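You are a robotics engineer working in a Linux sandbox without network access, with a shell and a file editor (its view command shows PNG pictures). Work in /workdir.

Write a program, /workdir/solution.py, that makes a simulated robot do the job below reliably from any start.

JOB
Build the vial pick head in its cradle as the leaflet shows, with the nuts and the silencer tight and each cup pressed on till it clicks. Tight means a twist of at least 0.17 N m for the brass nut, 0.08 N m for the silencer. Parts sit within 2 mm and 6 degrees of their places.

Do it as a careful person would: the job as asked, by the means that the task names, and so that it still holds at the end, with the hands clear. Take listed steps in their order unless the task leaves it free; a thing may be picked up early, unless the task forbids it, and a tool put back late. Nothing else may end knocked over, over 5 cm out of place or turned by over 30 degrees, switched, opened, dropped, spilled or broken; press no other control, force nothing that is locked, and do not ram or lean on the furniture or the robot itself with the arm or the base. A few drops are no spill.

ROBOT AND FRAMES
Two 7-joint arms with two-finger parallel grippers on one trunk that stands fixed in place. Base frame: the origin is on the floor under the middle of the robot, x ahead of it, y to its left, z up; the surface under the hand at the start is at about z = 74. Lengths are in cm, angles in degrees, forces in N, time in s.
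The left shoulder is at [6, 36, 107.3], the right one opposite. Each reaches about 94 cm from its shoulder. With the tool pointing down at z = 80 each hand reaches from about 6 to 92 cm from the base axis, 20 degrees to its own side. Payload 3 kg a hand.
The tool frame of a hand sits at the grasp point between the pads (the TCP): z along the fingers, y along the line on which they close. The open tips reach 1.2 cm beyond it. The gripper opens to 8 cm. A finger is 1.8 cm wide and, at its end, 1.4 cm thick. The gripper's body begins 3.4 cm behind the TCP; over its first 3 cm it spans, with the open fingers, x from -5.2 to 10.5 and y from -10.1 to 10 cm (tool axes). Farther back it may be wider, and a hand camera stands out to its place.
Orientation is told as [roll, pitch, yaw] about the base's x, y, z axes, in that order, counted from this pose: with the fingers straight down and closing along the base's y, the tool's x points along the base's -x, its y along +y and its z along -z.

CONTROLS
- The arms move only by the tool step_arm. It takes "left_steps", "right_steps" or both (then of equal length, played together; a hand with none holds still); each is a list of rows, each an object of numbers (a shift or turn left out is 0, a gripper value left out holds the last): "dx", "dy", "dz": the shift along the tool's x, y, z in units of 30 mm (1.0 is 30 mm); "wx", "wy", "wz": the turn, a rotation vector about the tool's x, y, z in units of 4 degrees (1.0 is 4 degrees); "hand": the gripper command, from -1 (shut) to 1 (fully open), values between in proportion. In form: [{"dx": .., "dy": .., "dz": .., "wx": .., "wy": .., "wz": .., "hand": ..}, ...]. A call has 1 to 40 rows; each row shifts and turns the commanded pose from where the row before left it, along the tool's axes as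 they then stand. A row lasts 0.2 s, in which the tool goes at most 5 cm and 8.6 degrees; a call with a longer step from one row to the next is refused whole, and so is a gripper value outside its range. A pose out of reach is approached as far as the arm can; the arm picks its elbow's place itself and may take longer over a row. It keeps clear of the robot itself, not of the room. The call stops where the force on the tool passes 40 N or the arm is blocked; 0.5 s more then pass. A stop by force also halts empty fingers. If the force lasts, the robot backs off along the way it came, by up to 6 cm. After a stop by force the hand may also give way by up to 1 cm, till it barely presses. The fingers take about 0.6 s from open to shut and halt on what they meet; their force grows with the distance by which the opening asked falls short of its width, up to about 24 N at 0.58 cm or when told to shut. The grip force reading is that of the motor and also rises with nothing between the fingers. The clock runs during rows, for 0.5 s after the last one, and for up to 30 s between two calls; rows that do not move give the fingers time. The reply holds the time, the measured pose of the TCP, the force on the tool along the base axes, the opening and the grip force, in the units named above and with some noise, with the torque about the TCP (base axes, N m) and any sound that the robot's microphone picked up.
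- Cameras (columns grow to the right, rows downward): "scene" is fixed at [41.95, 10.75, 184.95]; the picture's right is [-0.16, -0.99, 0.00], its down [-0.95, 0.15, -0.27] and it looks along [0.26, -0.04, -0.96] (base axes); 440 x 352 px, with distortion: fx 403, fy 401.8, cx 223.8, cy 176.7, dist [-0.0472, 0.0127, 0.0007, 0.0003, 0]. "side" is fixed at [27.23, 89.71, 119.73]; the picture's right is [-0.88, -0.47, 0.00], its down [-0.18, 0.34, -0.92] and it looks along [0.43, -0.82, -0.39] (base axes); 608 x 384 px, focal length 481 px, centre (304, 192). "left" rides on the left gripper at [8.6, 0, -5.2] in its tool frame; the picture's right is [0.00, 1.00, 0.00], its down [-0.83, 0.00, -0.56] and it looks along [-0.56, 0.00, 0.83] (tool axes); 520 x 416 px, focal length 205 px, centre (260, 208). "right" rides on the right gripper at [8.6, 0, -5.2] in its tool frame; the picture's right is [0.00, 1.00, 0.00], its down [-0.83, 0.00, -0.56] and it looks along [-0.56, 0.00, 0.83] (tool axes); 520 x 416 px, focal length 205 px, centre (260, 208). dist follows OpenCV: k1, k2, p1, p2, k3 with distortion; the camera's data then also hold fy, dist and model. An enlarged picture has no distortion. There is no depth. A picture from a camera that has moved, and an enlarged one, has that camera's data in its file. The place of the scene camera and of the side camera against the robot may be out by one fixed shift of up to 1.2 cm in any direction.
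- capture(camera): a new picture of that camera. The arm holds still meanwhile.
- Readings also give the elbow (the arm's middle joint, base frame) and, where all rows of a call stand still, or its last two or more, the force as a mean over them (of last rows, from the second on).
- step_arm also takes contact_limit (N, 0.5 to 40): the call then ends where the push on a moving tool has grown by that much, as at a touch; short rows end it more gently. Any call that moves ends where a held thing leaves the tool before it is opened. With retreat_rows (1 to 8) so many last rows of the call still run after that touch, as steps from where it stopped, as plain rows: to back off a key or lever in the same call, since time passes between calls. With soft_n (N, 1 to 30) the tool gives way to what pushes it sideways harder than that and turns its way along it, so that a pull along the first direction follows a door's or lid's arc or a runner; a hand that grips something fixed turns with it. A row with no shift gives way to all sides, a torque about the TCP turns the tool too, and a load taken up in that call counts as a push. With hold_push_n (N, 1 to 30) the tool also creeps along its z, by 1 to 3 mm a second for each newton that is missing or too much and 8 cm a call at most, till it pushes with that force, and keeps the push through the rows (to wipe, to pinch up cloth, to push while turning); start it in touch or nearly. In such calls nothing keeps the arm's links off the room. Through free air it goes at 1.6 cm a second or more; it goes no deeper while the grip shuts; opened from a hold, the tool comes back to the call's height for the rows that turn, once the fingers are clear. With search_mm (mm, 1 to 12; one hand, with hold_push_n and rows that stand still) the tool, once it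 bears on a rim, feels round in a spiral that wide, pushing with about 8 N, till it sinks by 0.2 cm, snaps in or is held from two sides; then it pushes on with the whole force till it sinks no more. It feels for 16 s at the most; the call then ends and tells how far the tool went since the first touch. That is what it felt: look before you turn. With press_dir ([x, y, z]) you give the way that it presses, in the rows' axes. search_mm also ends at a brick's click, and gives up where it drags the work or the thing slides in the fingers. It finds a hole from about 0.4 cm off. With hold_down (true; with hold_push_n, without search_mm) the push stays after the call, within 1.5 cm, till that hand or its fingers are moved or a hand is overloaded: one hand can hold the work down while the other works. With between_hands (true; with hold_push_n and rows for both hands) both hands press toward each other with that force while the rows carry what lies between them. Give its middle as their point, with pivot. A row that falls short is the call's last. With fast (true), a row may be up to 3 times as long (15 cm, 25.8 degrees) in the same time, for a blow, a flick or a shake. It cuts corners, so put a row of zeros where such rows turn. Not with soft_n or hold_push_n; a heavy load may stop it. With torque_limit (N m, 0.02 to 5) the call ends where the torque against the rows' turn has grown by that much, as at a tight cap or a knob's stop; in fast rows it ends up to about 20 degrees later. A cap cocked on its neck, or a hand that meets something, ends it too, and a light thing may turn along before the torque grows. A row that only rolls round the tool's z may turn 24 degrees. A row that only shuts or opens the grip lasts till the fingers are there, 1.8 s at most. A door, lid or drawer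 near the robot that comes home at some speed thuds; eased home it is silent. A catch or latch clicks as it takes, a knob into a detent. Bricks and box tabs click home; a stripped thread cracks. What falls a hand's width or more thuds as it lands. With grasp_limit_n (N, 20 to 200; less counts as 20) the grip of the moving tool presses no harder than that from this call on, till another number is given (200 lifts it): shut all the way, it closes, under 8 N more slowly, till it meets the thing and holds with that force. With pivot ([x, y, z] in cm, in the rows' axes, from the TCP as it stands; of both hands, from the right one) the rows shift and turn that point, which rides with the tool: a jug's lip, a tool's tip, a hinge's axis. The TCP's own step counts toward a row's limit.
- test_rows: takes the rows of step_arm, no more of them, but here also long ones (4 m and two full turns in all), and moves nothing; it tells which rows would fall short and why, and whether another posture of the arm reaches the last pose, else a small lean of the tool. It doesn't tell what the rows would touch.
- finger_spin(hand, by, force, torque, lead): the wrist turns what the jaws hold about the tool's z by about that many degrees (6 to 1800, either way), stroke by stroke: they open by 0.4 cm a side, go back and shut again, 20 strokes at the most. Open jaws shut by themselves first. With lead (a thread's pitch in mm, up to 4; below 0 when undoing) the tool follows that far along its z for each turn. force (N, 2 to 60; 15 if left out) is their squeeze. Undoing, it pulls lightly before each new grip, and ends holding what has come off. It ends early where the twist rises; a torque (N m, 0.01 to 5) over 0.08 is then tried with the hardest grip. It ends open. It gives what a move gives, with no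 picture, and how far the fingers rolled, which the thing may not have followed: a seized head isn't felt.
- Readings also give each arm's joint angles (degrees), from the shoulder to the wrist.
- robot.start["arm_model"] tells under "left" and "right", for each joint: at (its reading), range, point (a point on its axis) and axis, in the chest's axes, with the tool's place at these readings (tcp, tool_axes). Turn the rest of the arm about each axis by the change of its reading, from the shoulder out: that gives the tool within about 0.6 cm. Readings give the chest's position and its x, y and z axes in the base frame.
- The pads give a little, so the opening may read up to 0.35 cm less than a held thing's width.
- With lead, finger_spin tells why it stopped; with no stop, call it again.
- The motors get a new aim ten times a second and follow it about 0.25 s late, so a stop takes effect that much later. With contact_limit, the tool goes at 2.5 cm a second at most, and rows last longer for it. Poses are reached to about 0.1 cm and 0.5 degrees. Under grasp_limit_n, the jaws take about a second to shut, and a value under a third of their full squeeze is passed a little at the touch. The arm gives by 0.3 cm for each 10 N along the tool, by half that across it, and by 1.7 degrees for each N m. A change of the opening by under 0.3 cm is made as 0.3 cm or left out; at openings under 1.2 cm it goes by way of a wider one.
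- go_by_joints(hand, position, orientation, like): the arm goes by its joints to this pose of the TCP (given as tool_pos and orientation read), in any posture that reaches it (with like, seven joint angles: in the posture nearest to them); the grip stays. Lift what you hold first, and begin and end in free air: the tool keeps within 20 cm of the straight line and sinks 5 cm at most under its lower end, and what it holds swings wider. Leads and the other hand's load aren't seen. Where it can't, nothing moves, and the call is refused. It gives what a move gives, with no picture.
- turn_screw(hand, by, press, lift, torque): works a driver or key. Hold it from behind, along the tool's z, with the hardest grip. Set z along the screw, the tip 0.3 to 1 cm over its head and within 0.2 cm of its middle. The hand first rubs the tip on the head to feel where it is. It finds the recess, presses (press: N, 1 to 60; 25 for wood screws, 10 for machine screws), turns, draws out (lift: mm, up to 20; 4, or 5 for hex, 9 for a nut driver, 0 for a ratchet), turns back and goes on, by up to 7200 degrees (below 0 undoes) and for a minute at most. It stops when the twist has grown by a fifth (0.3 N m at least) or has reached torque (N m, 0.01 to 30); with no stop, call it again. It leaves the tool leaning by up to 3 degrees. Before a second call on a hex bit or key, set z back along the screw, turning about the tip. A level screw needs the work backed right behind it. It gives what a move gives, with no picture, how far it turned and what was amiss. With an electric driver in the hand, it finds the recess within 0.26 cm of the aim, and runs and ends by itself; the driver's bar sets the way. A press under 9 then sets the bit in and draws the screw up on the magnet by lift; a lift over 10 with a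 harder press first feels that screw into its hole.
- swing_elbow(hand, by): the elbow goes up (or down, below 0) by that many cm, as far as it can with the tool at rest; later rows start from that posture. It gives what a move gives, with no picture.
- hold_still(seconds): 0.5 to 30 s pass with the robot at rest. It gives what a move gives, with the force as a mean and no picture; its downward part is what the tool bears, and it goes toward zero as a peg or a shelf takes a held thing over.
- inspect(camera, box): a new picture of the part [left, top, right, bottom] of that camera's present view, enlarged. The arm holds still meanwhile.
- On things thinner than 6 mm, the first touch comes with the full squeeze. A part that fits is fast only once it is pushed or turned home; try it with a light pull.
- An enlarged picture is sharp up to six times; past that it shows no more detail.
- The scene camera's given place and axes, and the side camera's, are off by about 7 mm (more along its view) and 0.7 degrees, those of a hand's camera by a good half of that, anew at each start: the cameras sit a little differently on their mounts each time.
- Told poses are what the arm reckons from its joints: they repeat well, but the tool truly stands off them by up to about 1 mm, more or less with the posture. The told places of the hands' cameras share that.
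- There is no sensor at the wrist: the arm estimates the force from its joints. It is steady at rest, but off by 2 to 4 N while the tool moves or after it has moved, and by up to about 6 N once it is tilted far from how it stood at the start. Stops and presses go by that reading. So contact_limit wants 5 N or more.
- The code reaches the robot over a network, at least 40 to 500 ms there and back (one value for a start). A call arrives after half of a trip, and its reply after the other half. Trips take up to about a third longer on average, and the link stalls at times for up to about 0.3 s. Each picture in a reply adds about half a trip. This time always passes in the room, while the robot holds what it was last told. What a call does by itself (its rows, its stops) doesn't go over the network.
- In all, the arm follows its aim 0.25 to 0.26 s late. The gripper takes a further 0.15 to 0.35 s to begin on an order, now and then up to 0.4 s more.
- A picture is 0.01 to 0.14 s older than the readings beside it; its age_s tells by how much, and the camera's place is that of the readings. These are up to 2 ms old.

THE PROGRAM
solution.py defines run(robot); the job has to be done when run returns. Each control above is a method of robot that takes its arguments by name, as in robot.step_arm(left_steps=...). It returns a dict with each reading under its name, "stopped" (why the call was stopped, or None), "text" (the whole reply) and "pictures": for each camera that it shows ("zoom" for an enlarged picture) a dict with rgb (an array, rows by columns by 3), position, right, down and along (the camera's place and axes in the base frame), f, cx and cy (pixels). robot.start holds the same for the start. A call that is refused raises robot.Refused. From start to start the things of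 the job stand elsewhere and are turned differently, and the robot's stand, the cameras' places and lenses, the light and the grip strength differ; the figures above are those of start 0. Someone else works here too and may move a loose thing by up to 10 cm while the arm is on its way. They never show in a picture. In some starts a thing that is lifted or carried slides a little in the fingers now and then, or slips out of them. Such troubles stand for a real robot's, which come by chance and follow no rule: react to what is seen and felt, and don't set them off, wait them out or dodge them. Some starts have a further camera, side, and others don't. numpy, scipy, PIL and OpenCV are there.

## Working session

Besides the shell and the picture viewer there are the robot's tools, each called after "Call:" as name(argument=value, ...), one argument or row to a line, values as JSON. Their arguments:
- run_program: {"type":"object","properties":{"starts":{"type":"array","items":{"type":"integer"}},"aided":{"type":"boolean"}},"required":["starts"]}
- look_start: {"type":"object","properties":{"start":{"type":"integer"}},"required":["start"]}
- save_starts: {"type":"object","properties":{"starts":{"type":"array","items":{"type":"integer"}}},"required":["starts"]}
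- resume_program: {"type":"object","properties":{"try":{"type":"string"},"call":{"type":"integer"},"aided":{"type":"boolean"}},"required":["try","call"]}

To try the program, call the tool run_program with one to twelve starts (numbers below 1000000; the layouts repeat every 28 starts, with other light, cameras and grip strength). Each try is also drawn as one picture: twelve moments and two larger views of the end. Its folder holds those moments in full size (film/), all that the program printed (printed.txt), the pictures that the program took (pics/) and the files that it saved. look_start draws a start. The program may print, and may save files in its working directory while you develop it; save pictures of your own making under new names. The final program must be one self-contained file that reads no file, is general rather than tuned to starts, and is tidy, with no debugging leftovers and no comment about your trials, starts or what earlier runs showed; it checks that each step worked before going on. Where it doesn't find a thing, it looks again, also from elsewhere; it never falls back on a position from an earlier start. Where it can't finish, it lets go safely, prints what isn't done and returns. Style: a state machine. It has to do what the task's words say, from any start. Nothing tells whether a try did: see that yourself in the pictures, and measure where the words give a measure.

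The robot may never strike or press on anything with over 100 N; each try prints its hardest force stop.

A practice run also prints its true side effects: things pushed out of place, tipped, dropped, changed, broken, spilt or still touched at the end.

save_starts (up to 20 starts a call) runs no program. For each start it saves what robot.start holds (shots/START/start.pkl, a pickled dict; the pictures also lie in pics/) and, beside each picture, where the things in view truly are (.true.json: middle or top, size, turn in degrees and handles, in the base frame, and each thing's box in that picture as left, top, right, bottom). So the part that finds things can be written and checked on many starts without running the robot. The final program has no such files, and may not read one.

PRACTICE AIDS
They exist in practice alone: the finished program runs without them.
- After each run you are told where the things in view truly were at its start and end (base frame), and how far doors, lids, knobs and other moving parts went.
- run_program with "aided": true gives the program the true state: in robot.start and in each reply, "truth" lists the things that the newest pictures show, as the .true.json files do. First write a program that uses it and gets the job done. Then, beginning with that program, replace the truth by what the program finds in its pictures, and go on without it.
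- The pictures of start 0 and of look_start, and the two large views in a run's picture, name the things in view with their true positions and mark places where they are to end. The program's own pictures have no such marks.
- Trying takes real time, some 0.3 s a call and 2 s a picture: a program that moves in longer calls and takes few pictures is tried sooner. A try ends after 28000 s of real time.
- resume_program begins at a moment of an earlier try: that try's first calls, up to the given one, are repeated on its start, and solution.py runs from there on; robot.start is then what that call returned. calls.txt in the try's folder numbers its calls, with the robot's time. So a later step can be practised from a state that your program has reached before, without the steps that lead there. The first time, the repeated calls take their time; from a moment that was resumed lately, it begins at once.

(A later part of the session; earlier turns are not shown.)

Call:
run_program(
  starts=[14,15,16,17,18,19,20,21,22,23,24,25],
)

```text
start 14: the program ran to its end; ended at 1546 s after 540 calls; force stops 0; side effects: none; picture: runs/033_start14/film.png
truly, at the start (base frame, cm): red keeper plate middle [77.2, 42.5, 74.5], turned -70.0 degrees; cup stem middle [62.0, 49.1, 77.1], turned -71.0 degrees; yellow spacer middle [56.9, -5.3, 74.9], turned -83.0 degrees; cup stem middle [63.2, 45.5, 77.1], turned -71.0 degrees; yellow spacer middle [60.8, -12.1, 74.9], turned -111.0 degrees; cup stem middle [64.5, 41.9, 77.1], turned -71.0 degrees; yellow spacer middle [61.2, -16.3, 74.9], turned -102.0 degrees; cup stem middle [65.7, 38.3, 77.1], turned -71.0 degrees; yellow spacer middle [62.8, -26.8, 74.9], turned -81.0 degrees; cup stem middle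 [67.0, 34.7, 77.1], turned -71.0 degrees; yellow spacer middle [72.8, -27.7, 74.9], turned -121.0 degrees; silencer middle [60.8, 52.7, 77.1], turned -71.0 degrees; suction cup middle [66.6, 1.0, 75.0], turned -116.0 degrees; suction cup middle [66.8, -4.7, 75.0], turned -59.0 degrees; suction cup middle [65.4, -17.0, 75.0], turned -60.0 degrees; suction cup middle [77.7, -21.0, 75.0], turned -91.0 degrees
truly, at the end (base frame, cm): red keeper plate middle [77.0, 12.0, 79.5], turned -90.0 degrees; cup stem middle [77.1, 17.0, 79.9], turned -124.0 degrees; yellow spacer middle [77.0, 7.0, 80.9], turned -113.0 degrees; cup stem middle [77.0, 14.5, 79.9], turned -130.0 degrees; yellow spacer middle [77.0, 9.4, 80.9], turned -141.0 degrees; cup stem middle [77.0, 12.0, 79.9], turned -128.0 degrees; yellow spacer middle [77.1, 12.0, 80.9], turned -142.0 degrees; cup stem middle [77.0, 9.5, 79.9], turned -130.0 degrees; yellow spacer middle [77.0, 14.5, 80.9], turned -112.0 degrees; cup stem middle [77.0, 7.0, 79.9], turned -129.0 degrees; yellow spacer middle [77.1, 17.0, 80.9], turned -152.0 degrees; silencer middle [77.0, -1.4, 80.0], turned -20.0 degrees; suction cup middle [77.0, 7.0, 82.8], turned -176.0 degrees; suction cup middle [77.0, 9.5, 82.8], turned -128.0 degrees; suction cup middle [77.0, 14.5, 82.8], turned -80.0 degrees; suction cup middle [77.0, 12.0, 82.8], turned -123.0 degrees
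fitted: stem at +5.0 cm
fitted: stem at +2.5 cm
fitted: stem at +0.0 cm
fitted: stem at -2.5 cm
fitted: stem at -5.0 cm
fitted: keeper plate at +0.0 cm
fitted: nut at +9.0 cm
fitted: nut at -9.0 cm
fitted: silencer at +13.4 cm
fitted: spacer at +5.0 cm
fitted: spacer at +2.5 cm
fitted: spacer at +0.0 cm
fitted: spacer at -2.5 cm
fitted: spacer at -5.0 cm
fitted: cup at +5.0 cm
fitted: cup at +2.5 cm
fitted: cup at +0.0 cm
fitted: cup at -2.5 cm
fitted: cup at -5.0 cm
19 of 19 parts are fitted.

start 15: the program ran to its end; ended at 1615 s after 667 calls; force stops 0; side effects: none; picture: runs/033_start15/film.png
truly, at the start (base frame, cm): red keeper plate middle [86.0, 39.2, 74.5], turned -106.0 degrees; cup stem middle [63.2, 47.2, 77.1], turned -56.0 degrees; yellow spacer middle [74.3, -11.1, 74.9], turned -61.0 degrees; cup stem middle [65.4, 44.1, 77.1], turned -56.0 degrees; yellow spacer middle [59.1, -12.5, 74.9], turned -63.0 degrees; cup stem middle [67.5, 40.9, 77.1], turned -56.0 degrees; yellow spacer middle [65.4, -13.1, 74.9], turned -89.0 degrees; cup stem middle [69.6, 37.8, 77.1], turned -56.0 degrees; yellow spacer middle [58.1, -25.8, 74.9], turned -78.0 degrees; cup stem middle [71.8, 34.6, 77.1], turned -56.0 degrees; yellow spacer middle [62.0, -25.9, 74.9], turned -123.0 degrees; silencer middle [61.1, 50.4, 77.1], turned -56.0 degrees; suction cup middle [58.8, -3.1, 75.0], turned -80.0 degrees; suction cup middle [63.3, -8.1, 75.0], turned -124.0 degrees; suction cup middle [67.2, -19.2, 75.0], turned -72.0 degrees; suction cup middle [74.5, -23.0, 75.0], turned -95.0 degrees
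truly, at the end (base frame, cm): red keeper plate middle [77.0, 11.9, 79.5], turned -90.0 degrees; cup stem middle [77.0, 16.9, 79.9], turned -125.0 degrees; yellow spacer middle [77.1, 17.0, 80.9], turned -91.0 degrees; cup stem middle [77.0, 14.4, 79.9], turned -124.0 degrees; yellow spacer middle [77.0, 9.4, 80.9], turned -93.0 degrees; cup stem middle [77.0, 12.0, 79.9], turned -124.0 degrees; yellow spacer middle [77.0, 7.0, 80.9], turned -119.0 degrees; cup stem middle [77.0, 9.4, 79.9], turned -126.0 degrees; yellow spacer middle [77.0, 14.5, 80.9], turned -109.0 degrees; cup stem middle [77.0, 7.0, 79.9], turned -126.0 degrees; yellow spacer middle [77.0, 12.0, 80.9], turned -154.0 degrees; silencer middle [77.0, -1.4, 80.0], turned -7.0 degrees; suction cup middle [77.0, 7.0, 82.8], turned -107.0 degrees; suction cup middle [77.0, 9.4, 82.8], turned -153.0 degrees; suction cup middle [77.0, 16.9, 82.8], turned 105.0 degrees; suction cup middle [77.0, 12.0, 82.8], turned -124.0 degrees
fitted: stem at +5.0 cm
fitted: stem at +2.5 cm
fitted: stem at +0.0 cm
fitted: stem at -2.5 cm
fitted: stem at -5.0 cm
fitted: keeper plate at +0.0 cm
fitted: nut at +9.0 cm
fitted: nut at -9.0 cm
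fitted: silencer at +13.4 cm
fitted: spacer at +5.0 cm
fitted: spacer at +2.5 cm
fitted: spacer at +0.0 cm
fitted: spacer at -2.5 cm
fitted: spacer at -5.0 cm
fitted: cup at +5.0 cm
fitted: cup at +2.5 cm
fitted: cup at +0.0 cm
fitted: cup at -2.5 cm
insert: the cup is not seen in the left hand
insert: the cup is not seen in the left hand
insert: the cup is not seen in the left hand
insert: the cup is not seen in the left hand
insert: the cup is not seen in the left hand
insert: the cup is not seen in the left hand
insert: the cup is not seen in the left hand
insert: the cup is not seen in the left hand
insert: the cup is not seen in the left hand
insert: the cup is not seen in the left hand
fitted: cup at -5.0 cm
19 of 19 parts are fitted.

start 16: the program ran to its end; ended at 1567 s after 588 calls; force stops 0; side effects: none; picture: runs/033_start16/film.png
truly, at the start (base frame, cm): red keeper plate middle [87.3, 37.5, 74.5], turned -109.0 degrees; cup stem middle [69.7, 50.8, 77.1], turned -100.0 degrees; yellow spacer middle [60.2, -2.1, 74.9], turned -92.0 degrees; cup stem middle [69.0, 47.0, 77.1], turned -100.0 degrees; yellow spacer middle [58.6, -18.1, 74.9], turned -64.0 degrees; cup stem middle [68.4, 43.3, 77.1], turned -100.0 degrees; yellow spacer middle [72.6, -15.3, 74.9], turned -57.0 degrees; cup stem middle [67.8, 39.5, 77.1], turned -100.0 degrees; yellow spacer middle [59.6, -24.9, 74.9], turned -83.0 degrees; cup stem middle [67.1, 35.8, 77.1], turned -100.0 degrees; yellow spacer middle [74.4, -28.9, 74.9], turned -109.0 degrees; silencer middle [70.3, 54.5, 77.1], turned -100.0 degrees; suction cup middle [82.1, -13.3, 75.0], turned -122.0 degrees; suction cup middle [61.7, -13.7, 75.0], turned -95.0 degrees; suction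 cup middle [81.6, -24.1, 75.0], turned -51.0 degrees; suction cup middle [64.2, -29.4, 75.0], turned -91.0 degrees
truly, at the end (base frame, cm): red keeper plate middle [77.1, 11.9, 79.5], turned -90.0 degrees; cup stem middle [77.0, 16.9, 79.9], turned -122.0 degrees; yellow spacer middle [77.0, 6.9, 80.9], turned -122.0 degrees; cup stem middle [77.0, 14.4, 79.9], turned -127.0 degrees; yellow spacer middle [77.0, 9.4, 80.9], turned -94.0 degrees; cup stem middle [77.0, 11.9, 79.9], turned -128.0 degrees; yellow spacer middle [77.0, 14.4, 80.9], turned -87.0 degrees; cup stem middle [77.0, 9.4, 79.9], turned -127.0 degrees; yellow spacer middle [77.0, 11.9, 80.9], turned -113.0 degrees; cup stem middle [77.0, 6.9, 79.9], turned -128.0 degrees; yellow spacer middle [77.0, 16.9, 80.9], turned -139.0 degrees; silencer middle [77.0, -1.4, 80.0], turned -51.0 degrees; suction cup middle [77.0, 16.9, 82.8], turned -158.0 degrees; suction cup middle [77.0, 6.9, 82.8], turned -124.0 degrees; suction cup middle [77.0, 9.4, 82.8], turned -83.0 degrees; suction cup middle [77.0, 14.4, 82.8], turned -125.0 degrees
fitted: stem at +5.0 cm
fitted: stem at +2.5 cm
fitted: stem at +0.0 cm
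fitted: stem at -2.5 cm
fitted: stem at -5.0 cm
fitted: keeper plate at +0.0 cm
fitted: nut at +9.0 cm
fitted: nut at -9.0 cm
fitted: silencer at +13.4 cm
fitted: spacer at +5.0 cm
fitted: spacer at +2.5 cm
fitted: spacer at +0.0 cm
fitted: spacer at -2.5 cm
fitted: spacer at -5.0 cm
fitted: cup at +5.0 cm
fitted: cup at +2.5 cm
fitted: cup at +0.0 cm
fitted: cup at -2.5 cm
fitted: cup at -5.0 cm
19 of 19 parts are fitted.

start 17: the program ran to its end; ended at 1950 s after 671 calls; force stops 0; side effects: none; picture: runs/033_start17/film.png
truly, at the start (base frame, cm): red keeper plate middle [90.4, 38.3, 74.5], turned -53.0 degrees; cup stem middle [67.2, 40.8, 77.1], turned -95.0 degrees; yellow spacer middle [63.5, 1.6, 74.9], turned -99.0 degrees; cup stem middle [66.9, 37.0, 77.1], turned -95.0 degrees; yellow spacer middle [62.4, -11.7, 74.9], turned -76.0 degrees; cup stem middle [66.6, 33.3, 77.1], turned -95.0 degrees; yellow spacer middle [61.7, -16.0, 74.9], turned -115.0 degrees; cup stem middle [66.2, 29.5, 77.1], turned -95.0 degrees; yellow spacer middle [64.2, -20.7, 74.9], turned -101.0 degrees; cup stem middle [65.9, 25.7, 77.1], turned -95.0 degrees; yellow spacer middle [65.5, -31.4, 74.9], turned -98.0 degrees; silencer middle [67.6, 44.6, 77.1], turned -95.0 degrees; suction cup middle [57.9, -3.2, 75.0], turned -65.0 degrees; suction cup middle [77.7, -10.8, 75.0], turned -51.0 degrees; suction cup middle [57.8, -11.2, 75.0], turned -71.0 degrees; suction cup middle [80.2, -28.2, 75.0], turned -83.0 degrees
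truly, at the end (base frame, cm): red keeper plate middle [77.0, 12.0, 79.5], turned -90.0 degrees; cup stem middle [77.0, 17.0, 79.9], turned -124.0 degrees; yellow spacer middle [77.0, 6.9, 80.9], turned -129.0 degrees; cup stem middle [77.0, 14.5, 79.9], turned -124.0 degrees; yellow spacer middle [77.0, 9.5, 80.9], turned -27.0 degrees; cup stem middle [77.0, 12.0, 79.9], turned -124.0 degrees; yellow spacer middle [77.0, 12.0, 80.9], turned -145.0 degrees; cup stem middle [77.0, 9.5, 79.9], turned -125.0 degrees; yellow spacer middle [77.0, 16.9, 80.9], turned 159.0 degrees; cup stem middle [77.0, 7.0, 79.9], turned -124.0 degrees; yellow spacer middle [77.0, 14.5, 80.9], turned -128.0 degrees; silencer middle [77.0, -1.4, 80.0], turned -74.0 degrees; suction cup middle [77.0, 7.0, 82.8], turned -100.0 degrees; suction cup middle [77.0, 14.5, 82.8], turned -79.0 degrees; suction cup middle [77.0, 9.5, 82.8], turned -101.0 degrees; suction cup middle [87.6, 5.6, 75.0], turned -98.0 degrees
fitted: stem at +5.0 cm
fitted: stem at +2.5 cm
fitted: stem at +0.0 cm
fitted: stem at -2.5 cm
fitted: stem at -5.0 cm
fitted: keeper plate at +0.0 cm
fitted: nut at +9.0 cm
fitted: nut at -9.0 cm
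relay: the left arm was stopped: stopped in row 19 (left hand): the held thing left the tool; the commanded pose is now the measured one
fitted: silencer at +13.4 cm
fitted: spacer at +5.0 cm
fitted: spacer at +2.5 cm
fitted: spacer at +0.0 cm
fitted: spacer at -2.5 cm
insert: the left arm was stopped: stopped in row 14 (left hand): the held thing left the tool; the commanded pose is now the measured one
fitted: spacer at -5.0 cm
fitted: cup at +5.0 cm
fitted: cup at +2.5 cm
fitted: cup at +0.0 cm
confirm: the cup is not at its place
fitted: cup at -2.5 cm
fetch: the cup cannot be reached
fetch: the cup cannot be reached
fetch: the cup cannot be reached
fetch: the cup cannot be reached
fetch: the cup cannot be reached
fetch: the cup cannot be reached
fetch: the cup cannot be reached
fetch: the cup cannot be reached
fetch: the cup cannot be reached
fetch: the cup cannot be reached
fetch: the cup cannot be reached
fetch: the cup cannot be reached
fetch: the cup cannot be reached
not done: 1 x cup
note: the cup at -2.5 cm was not heard to click
18 of 19 parts are fitted.

start 18: the program ran to its end; ended at 1432 s after 540 calls; force stops 0; side effects: none; picture: runs/033_start18/film.png
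truly, at the start (base frame, cm): red keeper plate middle [89.0, 40.7, 74.5], turned -87.0 degrees; cup stem middle [67.0, 47.9, 77.1], turned -109.0 degrees; yellow spacer middle [57.9, -7.9, 74.9], turned -88.0 degrees; cup stem middle [65.8, 44.3, 77.1], turned -109.0 degrees; yellow spacer middle [58.1, -14.3, 74.9], turned -107.0 degrees; cup stem middle [64.5, 40.7, 77.1], turned -109.0 degrees; yellow spacer middle [74.2, -13.6, 74.9], turned -101.0 degrees; cup stem middle [63.3, 37.1, 77.1], turned -109.0 degrees; yellow spacer middle [57.9, -25.6, 74.9], turned -96.0 degrees; cup stem middle [62.0, 33.5, 77.1], turned -109.0 degrees; yellow spacer middle [68.6, -35.1, 74.9], turned -103.0 degrees; silencer middle [68.3, 51.5, 77.1], turned -109.0 degrees; suction cup middle [59.6, -2.8, 75.0], turned -102.0 degrees; suction cup middle [64.0, -16.4, 75.0], turned -77.0 degrees; suction cup middle [71.3, -20.8, 75.0], turned -100.0 degrees; suction cup middle [78.4, -29.0, 75.0], turned -112.0 degrees
truly, at the end (base frame, cm): red keeper plate middle [77.0, 12.0, 79.5], turned -90.0 degrees; cup stem middle [77.0, 16.9, 79.9], turned -120.0 degrees; yellow spacer middle [77.0, 6.9, 80.9], turned -118.0 degrees; cup stem middle [77.0, 14.4, 79.9], turned -129.0 degrees; yellow spacer middle [77.0, 9.5, 80.9], turned -136.0 degrees; cup stem middle [77.0, 11.9, 79.9], turned -129.0 degrees; yellow spacer middle [77.0, 17.0, 80.9], turned -133.0 degrees; cup stem middle [77.0, 9.4, 79.9], turned -129.0 degrees; yellow spacer middle [77.0, 14.4, 80.9], turned -127.0 degrees; cup stem middle [77.0, 6.9, 79.9], turned -129.0 degrees; yellow spacer middle [77.0, 11.9, 80.9], turned -132.0 degrees; silencer middle [77.0, -1.4, 80.0], turned -60.0 degrees; suction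 cup middle [77.0, 6.9, 82.8], turned -130.0 degrees; suction cup middle [77.0, 9.4, 82.8], turned -100.0 degrees; suction cup middle [77.0, 14.4, 82.8], turned -132.0 degrees; suction cup middle [77.0, 16.9, 82.8], turned -143.0 degrees
fitted: stem at +5.0 cm
fitted: stem at +2.5 cm
fitted: stem at +0.0 cm
fitted: stem at -2.5 cm
fitted: stem at -5.0 cm
fitted: keeper plate at +0.0 cm
fitted: nut at +9.0 cm
fitted: nut at -9.0 cm
fitted: silencer at +13.4 cm
fitted: spacer at +5.0 cm
fitted: spacer at +2.5 cm
fitted: spacer at +0.0 cm
fitted: spacer at -2.5 cm
relay: the spot for putting down is taken
fitted: spacer at -5.0 cm
fitted: cup at +5.0 cm
fitted: cup at +2.5 cm
fitted: cup at +0.0 cm
fitted: cup at -2.5 cm
fitted: cup at -5.0 cm
19 of 19 parts are fitted.

start 19: the program ran to its end; ended at 1582 s after 577 calls; force stops 0; side effects: none; picture: runs/033_start19/film.png
truly, at the start (base frame, cm): red keeper plate middle [84.4, 42.8, 74.5], turned -113.0 degrees; cup stem middle [59.8, 42.3, 77.1], turned -79.0 degrees; yellow spacer middle [59.5, -5.6, 74.9], turned -122.0 degrees; cup stem middle [60.6, 38.6, 77.1], turned -79.0 degrees; yellow spacer middle [57.3, -13.1, 74.9], turned -101.0 degrees; cup stem middle [61.3, 34.9, 77.1], turned -79.0 degrees; yellow spacer middle [57.2, -19.2, 74.9], turned -94.0 degrees; cup stem middle [62.1, 31.2, 77.1], turned -79.0 degrees; yellow spacer middle [76.3, -30.4, 74.9], turned -127.0 degrees; cup stem middle [62.8, 27.4, 77.1], turned -79.0 degrees; yellow spacer middle [58.6, -26.1, 74.9], turned -61.0 degrees; silencer middle [59.1, 46.1, 77.1], turned -79.0 degrees; suction cup middle [64.4, -12.2, 75.0], turned -65.0 degrees; suction cup middle [76.4, -9.0, 75.0], turned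 -87.0 degrees; suction cup middle [82.5, -20.5, 75.0], turned -107.0 degrees; suction cup middle [62.4, -26.5, 75.0], turned -92.0 degrees
truly, at the end (base frame, cm): red keeper plate middle [77.1, 11.9, 79.5], turned -90.0 degrees; cup stem middle [77.1, 16.9, 79.9], turned -120.0 degrees; yellow spacer middle [77.1, 6.9, 80.9], turned -152.0 degrees; cup stem middle [77.1, 14.4, 79.9], turned -128.0 degrees; yellow spacer middle [77.1, 9.4, 80.9], turned -131.0 degrees; cup stem middle [77.1, 11.9, 79.9], turned -128.0 degrees; yellow spacer middle [77.1, 11.9, 80.9], turned -124.0 degrees; cup stem middle [77.1, 9.4, 79.9], turned -128.0 degrees; yellow spacer middle [77.1, 16.9, 80.9], turned -158.0 degrees; cup stem middle [77.1, 6.9, 79.9], turned -127.0 degrees; yellow spacer middle [77.1, 14.4, 80.9], turned -153.0 degrees; silencer middle [77.0, -1.5, 80.0], turned -29.0 degrees; suction cup middle [77.1, 6.9, 82.8], turned -95.0 degrees; suction cup middle [77.1, 16.9, 82.8], turned -124.0 degrees; suction cup middle [77.1, 11.9, 82.8], turned -149.0 degrees; suction cup middle [77.1, 9.4, 82.8], turned -122.0 degrees
fitted: stem at +5.0 cm
fitted: stem at +2.5 cm
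fitted: stem at +0.0 cm
fitted: stem at -2.5 cm
fitted: stem at -5.0 cm
fitted: keeper plate at +0.0 cm
fitted: nut at +9.0 cm
fitted: nut at -9.0 cm
fitted: silencer at +13.4 cm
fitted: spacer at +5.0 cm
fitted: spacer at +2.5 cm
fitted: spacer at +0.0 cm
fetch: a spacer is not where it was seen
fitted: spacer at -2.5 cm
fitted: spacer at -5.0 cm
fitted: cup at +5.0 cm
fitted: cup at +2.5 cm
fitted: cup at +0.0 cm
insert: the cup is not seen in the left hand
insert: the cup is not seen in the left hand
insert: the cup is not seen in the left hand
fitted: cup at -2.5 cm
fitted: cup at -5.0 cm
19 of 19 parts are fitted.

start 20: the program ran to its end; ended at 327 s after 209 calls; force stops 0; side effects: none; picture: runs/033_start20/film.png
truly, at the start (base frame, cm): red keeper plate middle [93.6, 32.7, 74.5], turned -52.0 degrees; cup stem middle [73.7, 45.9, 77.1], turned -87.0 degrees; yellow spacer middle [63.3, 0.2, 74.9], turned -123.0 degrees; cup stem middle [73.9, 42.1, 77.1], turned -87.0 degrees; yellow spacer middle [60.4, -12.9, 74.9], turned -127.0 degrees; cup stem middle [74.1, 38.3, 77.1], turned -87.0 degrees; yellow spacer middle [65.4, -14.4, 74.9], turned -108.0 degrees; cup stem middle [74.2, 34.5, 77.1], turned -87.0 degrees; yellow spacer middle [74.1, -17.5, 74.9], turned -117.0 degrees; cup stem middle [74.4, 30.7, 77.1], turned -87.0 degrees; yellow spacer middle [58.1, -31.7, 74.9], turned -92.0 degrees; silencer middle [73.5, 49.7, 77.1], turned -87.0 degrees; suction cup middle [67.6, -2.0, 75.0], turned -84.0 degrees; suction cup middle [71.3, -10.6, 75.0], turned -120.0 degrees; suction cup middle [74.2, -23.0, 75.0], turned -60.0 degrees; suction cup middle [72.9, -29.3, 75.0], turned -102.0 degrees
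truly, at the end (base frame, cm): red keeper plate middle [93.6, 32.7, 74.5], turned -52.0 degrees; cup stem middle [77.0, 17.0, 79.9], turned -125.0 degrees; yellow spacer middle [63.3, 0.2, 74.9], turned -123.0 degrees; cup stem middle [77.0, 14.5, 79.9], turned -127.0 degrees; yellow spacer middle [60.4, -12.9, 74.9], turned -127.0 degrees; cup stem middle [77.0, 11.9, 79.9], turned -127.0 degrees; yellow spacer middle [65.4, -14.4, 74.9], turned -108.0 degrees; cup stem middle [77.0, 9.4, 79.9], turned -127.0 degrees; yellow spacer middle [74.1, -17.5, 74.9], turned -117.0 degrees; cup stem middle [77.0, 6.9, 79.9], turned -127.0 degrees; yellow spacer middle [58.1, -31.7, 74.9], turned -92.0 degrees; silencer middle [73.5, 49.7, 77.1], turned -87.0 degrees; suction cup middle [67.6, -2.0, 75.0], turned -84.0 degrees; suction cup middle [71.3, -10.6, 75.0], turned -120.0 degrees; suction cup middle [74.2, -23.0, 75.0], turned -60.0 degrees; suction cup middle [72.9, -29.3, 75.0], turned -102.0 degrees
fitted: stem at +5.0 cm
fitted: stem at +2.5 cm
fitted: stem at +0.0 cm
fitted: stem at -2.5 cm
fitted: stem at -5.0 cm
fetch: the keeper plate cannot be reached
fetch: the keeper plate cannot be reached
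fetch: the keeper plate cannot be reached
fetch: the keeper plate cannot be reached
fetch: the keeper plate cannot be reached
fetch: the keeper plate cannot be reached
fetch: the keeper plate cannot be reached
fetch: the keeper plate cannot be reached
fetch: the keeper plate cannot be reached
fetch: the keeper plate cannot be reached
fetch: the keeper plate cannot be reached
fetch: the keeper plate cannot be reached
fetch: the keeper plate cannot be reached
not done: 1 x keeper plate
not done: 2 x nut
not done: 1 x silencer
not done: 5 x spacer
not done: 5 x cup
5 of 19 parts are fitted.

start 21: the program ran to its end; ended at 1406 s after 544 calls; force stops 0; side effects: none; picture: runs/033_start21/film.png
truly, at the start (base frame, cm): red keeper plate middle [80.7, 43.5, 74.5], turned -54.0 degrees; cup stem middle [63.9, 45.3, 77.1], turned -81.0 degrees; yellow spacer middle [66.0, -12.5, 74.9], turned -88.0 degrees; cup stem middle [64.5, 41.6, 77.1], turned -81.0 degrees; yellow spacer middle [58.5, -5.3, 74.9], turned -96.0 degrees; cup stem middle [65.1, 37.8, 77.1], turned -81.0 degrees; yellow spacer middle [75.4, -23.5, 74.9], turned -78.0 degrees; cup stem middle [65.7, 34.1, 77.1], turned -81.0 degrees; yellow spacer middle [75.6, -27.9, 74.9], turned -114.0 degrees; cup stem middle [66.3, 30.3, 77.1], turned -81.0 degrees; yellow spacer middle [68.3, -35.5, 74.9], turned -116.0 degrees; silencer middle [63.3, 49.1, 77.1], turned -81.0 degrees; suction cup middle [61.8, -10.9, 75.0], turned -66.0 degrees; suction cup middle [62.1, -6.4, 75.0], turned -95.0 degrees; suction cup middle [60.8, -18.8, 75.0], turned -74.0 degrees; suction cup middle [69.8, -16.5, 75.0], turned -109.0 degrees
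truly, at the end (base frame, cm): red keeper plate middle [77.0, 12.0, 79.5], turned -90.0 degrees; cup stem middle [77.0, 17.0, 79.9], turned -123.0 degrees; yellow spacer middle [77.1, 9.5, 80.9], turned -118.0 degrees; cup stem middle [77.0, 14.5, 79.9], turned -131.0 degrees; yellow spacer middle [77.0, 7.0, 80.9], turned -136.0 degrees; cup stem middle [77.0, 12.0, 79.9], turned -130.0 degrees; yellow spacer middle [77.0, 14.5, 80.9], turned -117.0 degrees; cup stem middle [77.0, 9.5, 79.9], turned -131.0 degrees; yellow spacer middle [77.1, 17.0, 80.9], turned -143.0 degrees; cup stem middle [77.0, 7.0, 79.9], turned -130.0 degrees; yellow spacer middle [77.1, 12.0, 80.9], turned -145.0 degrees; silencer middle [77.0, -1.4, 80.0], turned -33.0 degrees; suction cup middle [77.0, 9.5, 82.8], turned -101.0 degrees; suction cup middle [77.0, 7.0, 82.8], turned -124.0 degrees; suction cup middle [77.0, 12.0, 82.8], turned -102.0 degrees; suction cup middle [77.0, 14.5, 82.8], turned -144.0 degrees
fitted: stem at +5.0 cm
fitted: stem at +2.5 cm
fitted: stem at +0.0 cm
fitted: stem at -2.5 cm
fitted: stem at -5.0 cm
fitted: keeper plate at +0.0 cm
fitted: nut at +9.0 cm
fitted: nut at -9.0 cm
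fitted: silencer at +13.4 cm
fitted: spacer at +5.0 cm
fitted: spacer at +2.5 cm
fitted: spacer at +0.0 cm
fetch: a spacer is not where it was seen
fitted: spacer at -2.5 cm
fitted: spacer at -5.0 cm
fitted: cup at +5.0 cm
fitted: cup at +2.5 cm
fitted: cup at +0.0 cm
fitted: cup at -2.5 cm
fitted: cup at -5.0 cm
19 of 19 parts are fitted.

start 22: the program ran to its end; ended at 1468 s after 602 calls; force stops 0; side effects: none; picture: runs/033_start22/film.png
truly, at the start (base frame, cm): red keeper plate middle [88.6, 32.9, 74.5], turned -67.0 degrees; cup stem middle [68.2, 40.7, 77.1], turned -97.0 degrees; yellow spacer middle [69.5, -5.8, 74.9], turned -59.0 degrees; cup stem middle [67.8, 36.9, 77.1], turned -97.0 degrees; yellow spacer middle [64.1, -7.2, 74.9], turned -72.0 degrees; cup stem middle [67.3, 33.1, 77.1], turned -97.0 degrees; yellow spacer middle [57.3, -20.8, 74.9], turned -65.0 degrees; cup stem middle [66.8, 29.4, 77.1], turned -97.0 degrees; yellow spacer middle [65.5, -27.7, 74.9], turned -77.0 degrees; cup stem middle [66.4, 25.6, 77.1], turned -97.0 degrees; yellow spacer middle [59.4, -25.8, 74.9], turned -85.0 degrees; silencer middle [68.7, 44.5, 77.1], turned -97.0 degrees; suction cup middle [68.9, -12.7, 75.0], turned -86.0 degrees; suction cup middle [80.6, -16.1, 75.0], turned -129.0 degrees; suction cup middle [75.0, -26.4, 75.0], turned -105.0 degrees; suction cup middle [64.4, -19.7, 75.0], turned -107.0 degrees
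truly, at the end (base frame, cm): red keeper plate middle [77.0, 11.9, 79.5], turned -90.0 degrees; cup stem middle [77.0, 16.9, 79.9], turned -126.0 degrees; yellow spacer middle [77.0, 6.9, 80.9], turned -139.0 degrees; cup stem middle [77.0, 14.4, 79.9], turned -125.0 degrees; yellow spacer middle [77.0, 9.4, 80.9], turned -112.0 degrees; cup stem middle [77.0, 11.9, 79.9], turned -124.0 degrees; yellow spacer middle [77.0, 11.9, 80.9], turned -95.0 degrees; cup stem middle [77.0, 9.4, 79.9], turned -126.0 degrees; yellow spacer middle [77.0, 17.0, 80.9], turned -107.0 degrees; cup stem middle [77.0, 6.9, 79.9], turned -127.0 degrees; yellow spacer middle [77.0, 14.4, 80.9], turned -114.0 degrees; silencer middle [77.0, -1.5, 80.0], turned -47.0 degrees; suction cup middle [77.0, 6.9, 82.8], turned -114.0 degrees; suction cup middle [77.0, 16.9, 82.8], turned -167.0 degrees; suction cup middle [77.0, 9.4, 82.8], turned -145.0 degrees; suction cup middle [77.0, 14.4, 82.8], turned -137.0 degrees
gather: the right hand met something on its way down to a nut
fitted: stem at +5.0 cm
fitted: stem at +2.5 cm
fitted: stem at +0.0 cm
fitted: stem at -2.5 cm
fitted: stem at -5.0 cm
fitted: keeper plate at +0.0 cm
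fitted: nut at +9.0 cm
fitted: nut at -9.0 cm
fitted: silencer at +13.4 cm
fitted: spacer at +5.0 cm
fitted: spacer at +2.5 cm
fitted: spacer at +0.0 cm
fitted: spacer at -2.5 cm
fitted: spacer at -5.0 cm
fitted: cup at +5.0 cm
fitted: cup at +2.5 cm
fetch: a cup is not where it was seen
fitted: cup at +0.0 cm
fitted: cup at -2.5 cm
fitted: cup at -5.0 cm
19 of 19 parts are fitted.

start 23: the program ran to its end; ended at 1486 s after 592 calls; force stops 0; side effects: none; picture: runs/033_start23/film.png
truly, at the start (base frame, cm): red keeper plate middle [77.7, 38.7, 74.5], turned -106.0 degrees; cup stem middle [66.8, 49.8, 77.1], turned -102.0 degrees; yellow spacer middle [75.9, -18.6, 74.9], turned -71.0 degrees; cup stem middle [66.0, 46.1, 77.1], turned -102.0 degrees; yellow spacer middle [75.4, -13.9, 74.9], turned -102.0 degrees; cup stem middle [65.2, 42.4, 77.1], turned -102.0 degrees; yellow spacer middle [59.9, -10.5, 74.9], turned -101.0 degrees; cup stem middle [64.4, 38.7, 77.1], turned -102.0 degrees; yellow spacer middle [61.6, -22.7, 74.9], turned -69.0 degrees; cup stem middle [63.6, 35.0, 77.1], turned -102.0 degrees; yellow spacer middle [59.6, -35.0, 74.9], turned -129.0 degrees; silencer middle [67.6, 53.5, 77.1], turned -102.0 degrees; suction cup middle [68.1, -8.5, 75.0], turned -108.0 degrees; suction cup middle [63.2, -5.8, 75.0], turned -111.0 degrees; suction cup middle [72.8, -23.2, 75.0], turned -89.0 degrees; suction cup middle [68.4, -24.9, 75.0], turned -107.0 degrees
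truly, at the end (base frame, cm): red keeper plate middle [77.0, 12.0, 79.5], turned -90.0 degrees; cup stem middle [77.0, 17.0, 79.9], turned -123.0 degrees; yellow spacer middle [77.0, 16.9, 80.9], turned -100.0 degrees; cup stem middle [77.0, 14.5, 79.9], turned -132.0 degrees; yellow spacer middle [77.0, 14.5, 80.9], turned -132.0 degrees; cup stem middle [77.0, 12.0, 79.9], turned -132.0 degrees; yellow spacer middle [77.0, 7.0, 80.9], turned -130.0 degrees; cup stem middle [77.0, 9.5, 79.9], turned -133.0 degrees; yellow spacer middle [77.0, 11.9, 80.9], turned -99.0 degrees; cup stem middle [77.0, 7.0, 79.9], turned -132.0 degrees; yellow spacer middle [77.0, 9.5, 80.9], turned -158.0 degrees; silencer middle [77.0, -1.4, 80.0], turned -53.0 degrees; suction cup middle [77.0, 7.0, 82.8], turned -119.0 degrees; suction cup middle [77.0, 9.5, 82.8], turned -166.0 degrees; suction cup middle [77.0, 14.5, 82.8], turned -121.0 degrees; suction cup middle [77.0, 12.0, 82.8], turned -145.0 degrees
fitted: stem at +5.0 cm
fitted: stem at +2.5 cm
fitted: stem at +0.0 cm
fitted: stem at -2.5 cm
fitted: stem at -5.0 cm
fitted: keeper plate at +0.0 cm
fitted: nut at +9.0 cm
fitted: nut at -9.0 cm
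fitted: silencer at +13.4 cm
fitted: spacer at +5.0 cm
fitted: spacer at +2.5 cm
fitted: spacer at +0.0 cm
fitted: spacer at -2.5 cm
fitted: spacer at -5.0 cm
fitted: cup at +5.0 cm
fitted: cup at +2.5 cm
fitted: cup at +0.0 cm
fitted: cup at -2.5 cm
fitted: cup at -5.0 cm
19 of 19 parts are fitted.

start 24: the program ran to its end; ended at 1578 s after 578 calls; force stops 0; side effects: none; picture: runs/033_start24/film.png
truly, at the start (base frame, cm): red keeper plate middle [83.1, 42.2, 74.5], turned -83.0 degrees; cup stem middle [69.8, 46.8, 77.1], turned -96.0 degrees; yellow spacer middle [57.5, -7.4, 74.9], turned -67.0 degrees; cup stem middle [69.4, 43.0, 77.1], turned -96.0 degrees; yellow spacer middle [66.6, -4.1, 74.9], turned -88.0 degrees; cup stem middle [69.0, 39.3, 77.1], turned -96.0 degrees; yellow spacer middle [60.5, -22.1, 74.9], turned -90.0 degrees; cup stem middle [68.6, 35.5, 77.1], turned -96.0 degrees; yellow spacer middle [57.9, -28.2, 74.9], turned -77.0 degrees; cup stem middle [68.2, 31.7, 77.1], turned -96.0 degrees; yellow spacer middle [74.1, -22.1, 74.9], turned -102.0 degrees; silencer middle [70.2, 50.6, 77.1], turned -96.0 degrees; suction cup middle [78.5, -11.9, 75.0], turned -124.0 degrees; suction cup middle [73.8, -12.5, 75.0], turned -84.0 degrees; suction cup middle [67.9, -22.9, 75.0], turned -64.0 degrees; suction cup middle [59.1, -17.6, 75.0], turned -95.0 degrees
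truly, at the end (base frame, cm): red keeper plate middle [77.0, 11.9, 79.5], turned -90.0 degrees; cup stem middle [77.0, 16.9, 79.9], turned -126.0 degrees; yellow spacer middle [77.0, 9.4, 80.9], turned -97.0 degrees; cup stem middle [77.0, 14.4, 79.9], turned -125.0 degrees; yellow spacer middle [77.0, 6.9, 80.9], turned -149.0 degrees; cup stem middle [77.0, 11.9, 79.9], turned -125.0 degrees; yellow spacer middle [77.0, 16.9, 80.9], turned -120.0 degrees; cup stem middle [77.0, 9.4, 79.9], turned -124.0 degrees; yellow spacer middle [77.0, 14.4, 80.9], turned -107.0 degrees; cup stem middle [77.0, 6.9, 79.9], turned -125.0 degrees; yellow spacer middle [77.1, 11.9, 80.9], turned -132.0 degrees; silencer middle [77.0, -1.5, 80.0], turned -47.0 degrees; suction cup middle [77.0, 16.9, 82.8], turned -143.0 degrees; suction cup middle [77.0, 9.4, 82.8], turned -114.0 degrees; suction cup middle [77.0, 11.9, 82.8], turned -101.0 degrees; suction cup middle [77.0, 6.9, 82.8], turned -122.0 degrees
fitted: stem at +5.0 cm
fitted: stem at +2.5 cm
fitted: stem at +0.0 cm
fitted: stem at -2.5 cm
fitted: stem at -5.0 cm
fitted: keeper plate at +0.0 cm
fitted: nut at +9.0 cm
fitted: nut at -9.0 cm
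fitted: silencer at +13.4 cm
fitted: spacer at +5.0 cm
fitted: spacer at +2.5 cm
fitted: spacer at +0.0 cm
fitted: spacer at -2.5 cm
fitted: spacer at -5.0 cm
fitted: cup at +5.0 cm
fitted: cup at +2.5 cm
fitted: cup at +0.0 cm
fitted: cup at -2.5 cm
fitted: cup at -5.0 cm
19 of 19 parts are fitted.

start 25: the program ran to its end; ended at 2160 s after 743 calls; force stops 0; side effects: none; picture: runs/033_start25/film.png
truly, at the start (base frame, cm): red keeper plate middle [80.5, 45.2, 74.5], turned -83.0 degrees; cup stem middle [63.9, 39.5, 77.1], turned -87.0 degrees; yellow spacer middle [61.6, -2.1, 74.9], turned -81.0 degrees; cup stem middle [64.1, 35.7, 77.1], turned -87.0 degrees; yellow spacer middle [57.5, -6.4, 74.9], turned -77.0 degrees; cup stem middle [64.3, 31.9, 77.1], turned -87.0 degrees; yellow spacer middle [60.6, -10.3, 74.9], turned -99.0 degrees; cup stem middle [64.5, 28.2, 77.1], turned -87.0 degrees; yellow spacer middle [61.1, -21.5, 74.9], turned -64.0 degrees; cup stem middle [64.6, 24.4, 77.1], turned -87.0 degrees; yellow spacer middle [60.5, -27.6, 74.9], turned -127.0 degrees; silencer middle [63.8, 43.3, 77.1], turned -87.0 degrees; suction cup middle [67.6, -10.3, 75.0], turned -115.0 degrees; suction cup middle [72.1, -16.9, 75.0], turned -81.0 degrees; suction cup middle [82.0, -15.7, 75.0], turned -55.0 degrees; suction cup middle [79.6, -26.3, 75.0], turned -52.0 degrees
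truly, at the end (base frame, cm): red keeper plate middle [77.0, 11.9, 79.5], turned -90.0 degrees; cup stem middle [77.0, 16.9, 79.9], turned -126.0 degrees; yellow spacer middle [77.0, 6.9, 80.9], turned -113.0 degrees; cup stem middle [77.0, 14.4, 79.9], turned -126.0 degrees; yellow spacer middle [77.0, 9.4, 80.9], turned -107.0 degrees; cup stem middle [77.0, 11.9, 79.9], turned -125.0 degrees; yellow spacer middle [77.0, 11.9, 80.9], turned -129.0 degrees; cup stem middle [77.0, 9.4, 79.9], turned -125.0 degrees; yellow spacer middle [77.0, 16.9, 80.9], turned -93.0 degrees; cup stem middle [77.0, 6.9, 79.9], turned -124.0 degrees; yellow spacer middle [77.0, 14.4, 80.9], turned -157.0 degrees; silencer middle [77.0, -1.5, 80.0], turned 155.0 degrees; suction cup middle [77.0, 6.9, 82.8], turned -135.0 degrees; suction cup middle [77.0, 14.4, 82.8], turned -115.0 degrees; suction cup middle [77.0, 16.9, 82.8], turned -81.0 degrees; suction cup middle [77.0, 11.9, 82.8], turned -79.0 degrees
fitted: stem at +5.0 cm
fitted: stem at +2.5 cm
fitted: stem at +0.0 cm
fitted: stem at -2.5 cm
fitted: stem at -5.0 cm
fitted: keeper plate at +0.0 cm
fitted: nut at +9.0 cm
fitted: nut at -9.0 cm
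insert: the right arm was stopped: stopped in row 6 (right hand): the held thing left the tool; the commanded pose is now the measured one
relay: the left arm was stopped: stopped in row 34 (left hand): the held thing left the tool; the commanded pose is now the measured one
relay: the left arm was stopped: stopped in row 19 (left hand): the held thing left the tool; the commanded pose is now the measured one
fitted: silencer at +13.4 cm
fitted: spacer at +5.0 cm
fitted: spacer at +2.5 cm
fitted: spacer at +0.0 cm
fitted: spacer at -2.5 cm
fitted: spacer at -5.0 cm
fitted: cup at +5.0 cm
relay: the right arm was stopped: stopped in row 22 (right hand): the held thing left the tool; the commanded pose is now the measured one
fitted: cup at +2.5 cm
fitted: cup at +0.0 cm
fitted: cup at -2.5 cm
fitted: cup at -5.0 cm
19 of 19 parts are fitted.
```

```bash
cd /workdir; cp solution.py /tmp/solution_033.py; rm -rf /tmp/src_v9; cp -r dev/src /tmp/src_v9; for s in 14 15 17 20 25; do echo $s $(ls -l --time-style=+%H:%M runs/033_start$s/pics | awk 'NR>1{print $6}' | sort | sed -n '1p;$p'); done; ls runs/033_start17; ls runs/033_start17/pics | tail -8; tail -n 130 runs/033_start17/calls.txt | cut -c1-110 | tr '\n' ';' | cut -c1-5000; echo; cat runs/033_start17/pics/$(ls runs/033_start17/pics | tail -2 | head -1)
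```

```text
14 00:00 00:00
15 00:00 00:00
17 00:00 00:00
20 00:00 00:00
25 00:00 00:00
calls.txt
film
film.png
pics
printed.txt
solution.py
725_left.json
725_left.png
726_zoom.json
726_zoom.png
728_left.json
728_left.png
729_zoom.json
729_zoom.png
542 1622.6 s step_arm;543 1627.0 s step_arm;544 1628.2 s hold_still;545 1628.4 s inspect;546 1631.3 s step_arm;547 1633.5 s step_arm;548 1634.8 s step_arm;549 1636.5 s step_arm;550 1637.9 s step_arm;551 1639.4 s step_arm;552 1642.0 s step_arm;553 1643.4 s step_arm;554 1644.3 s step_arm;555 1645.8 s step_arm;556 1646.7 s step_arm;557 1649.3 s step_arm;558 1650.8 s step_arm;559 1651.7 s step_arm;560 1652.6 s step_arm;561 1654.4 s step_arm;562 1655.5 s step_arm;563 1657.9 s step_arm;564 1659.3 s step_arm;565 1659.5 s inspect;566 1661.2 s step_arm;567 1662.4 s hold_still;568 1662.6 s inspect;569 1665.6 s step_arm;570 1666.8 s hold_still;571 1667.1 s inspect;572 1670.2 s step_arm;573 1670.5 s capture;574 1673.1 s go_by_joints;575 1676.0 s step_arm;576 1676.3 s capture;577 1679.0 s go_by_joints;578 1681.7 s step_arm;579 1682.0 s capture;580 1684.7 s step_arm;581 1685.0 s capture;582 1687.4 s go_by_joints;583 1690.9 s step_arm;584 1691.1 s capture;585 1691.5 s inspect;586 1696.3 s step_arm;587 1697.5 s hold_still;588 1697.7 s inspect;589 1701.6 s step_arm;590 1703.1 s step_arm;591 1704.0 s step_arm;592 1710.3 s step_arm;593 1710.5 s capture;594 1710.9 s inspect;595 1712.0 s step_arm;596 1713.9 s step_arm;597 1716.1 s step_arm;598 1717.5 s step_arm;599 1719.2 s step_arm;600 1721.1 s step_arm;601 1724.3 s go_by_joints;602 1728.2 s step_arm;603 1729.4 s hold_still;604 1729.6 s inspect;605 1733.5 s step_arm;606 1735.1 s step_arm;607 1736.0 s step_arm;608 1740.3 s step_arm;609 1741.5 s hold_still;610 1741.7 s inspect;611 1744.8 s step_arm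;612 1746.9 s step_arm;613 1748.0 s step_arm;614 1749.7 s step_arm;615 1751.0 s step_arm;616 1752.6 s step_arm;617 1754.9 s step_arm;618 1756.4 s step_arm;619 1757.3 s step_arm;620 1757.5 s inspect;621 1769.7 s step_arm;622 1769.9 s capture;623 1770.4 s inspect;624 1779.4 s step_arm;625 1779.7 s capture;626 1780.1 s inspect;627 1793.8 s step_arm;628 1796.4 s step_arm;629 1800.6 s step_arm;630 1801.5 s step_arm;631 1809.8 s step_arm;632 1810.0 s capture;633 1810.4 s inspect;634 1820.0 s step_arm;635 1820.2 s capture;636 1820.6 s inspect;637 1830.0 s step_arm;638 1830.2 s capture;639 1830.7 s inspect;640 1843.2 s step_arm;641 1846.1 s step_arm;642 1849.2 s step_arm;643 1850.2 s step_arm;644 1858.6 s step_arm;645 1858.8 s capture;646 1859.1 s inspect;647 1869.1 s step_arm;648 1869.3 s capture;649 1869.7 s inspect;650 1878.8 s step_arm;651 1879.1 s capture;652 1879.4 s inspect;653 1888.8 s step_arm;654 1889.1 s capture;655 1889.4 s inspect;656 1899.0 s step_arm;657 1899.2 s capture;658 1899.7 s inspect;659 1909.0 s step_arm;660 1909.2 s capture;661 1909.6 s inspect;662 1918.7 s step_arm;663 1918.9 s capture;664 1919.3 s inspect;665 1928.8 s step_arm;666 1929.0 s capture;667 1929.3 s inspect;668 1938.3 s step_arm;669 1938.5 s capture;670 1938.9 s inspect;671 1950.4 s go_by_joints;

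{"position": [66.85, 5.53, 101.18], "right": [0.0043, 1.0, -0.0012], "down": [0.688, -0.0021, 0.7257], "along": [0.7257, -0.0039, -0.688], "f": 1195.5, "cx": 239.6, "cy": 368.7, "age_s": 0.039}
```

View /workdir/runs/033_start20/film.png

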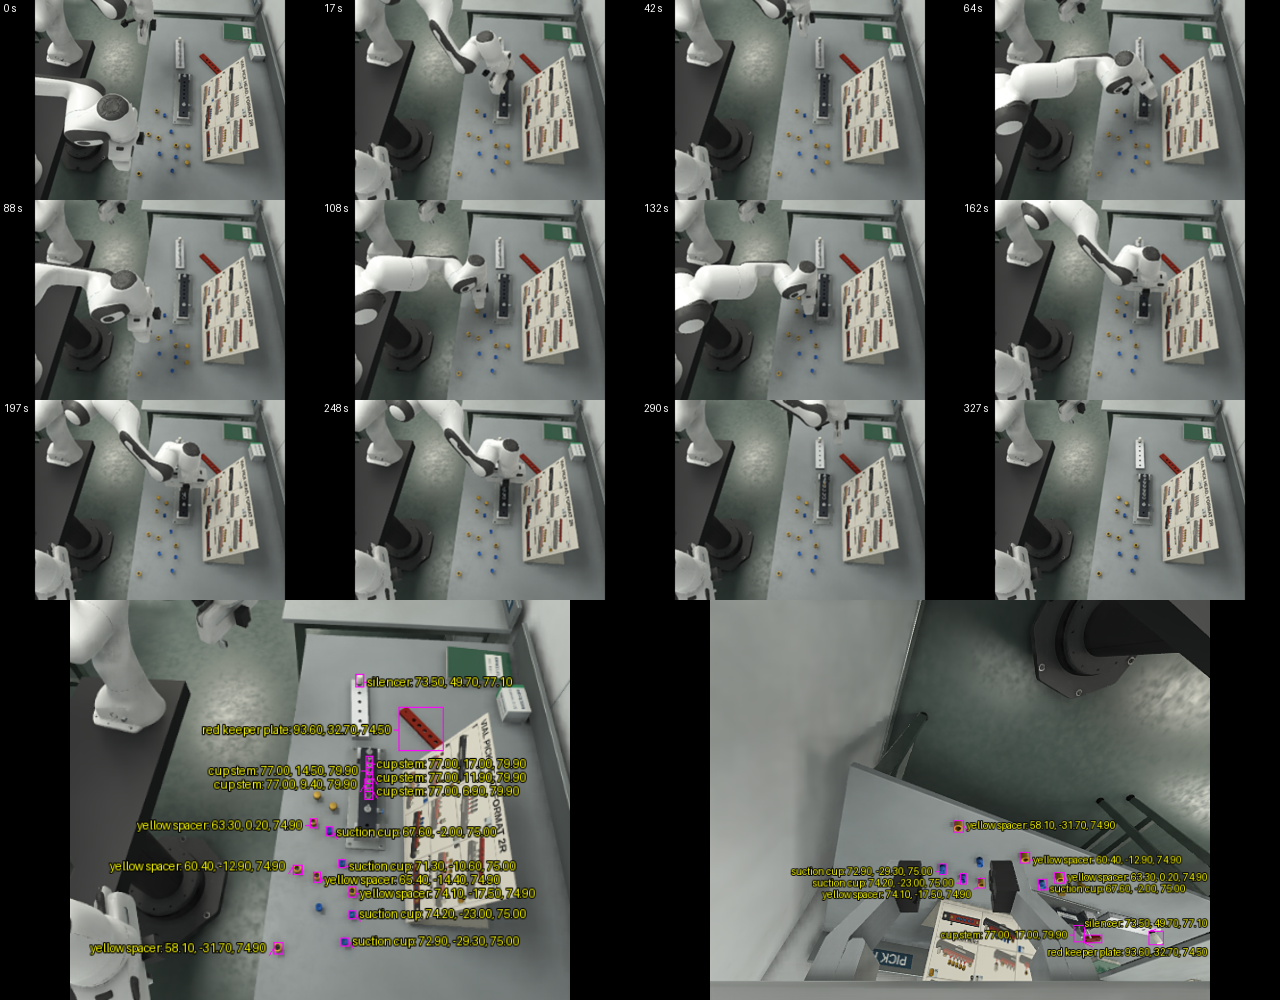

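Call:
save_starts(
  starts=[20,17],
)

```text
shots/20: start.pkl, pics/000_scene.true.json, pics/000_right.true.json, pics/000_left.true.json, pics/000_side.true.json
shots/17: start.pkl, pics/000_scene.true.json, pics/000_right.true.json, pics/000_left.true.json, pics/000_side.true.json
```

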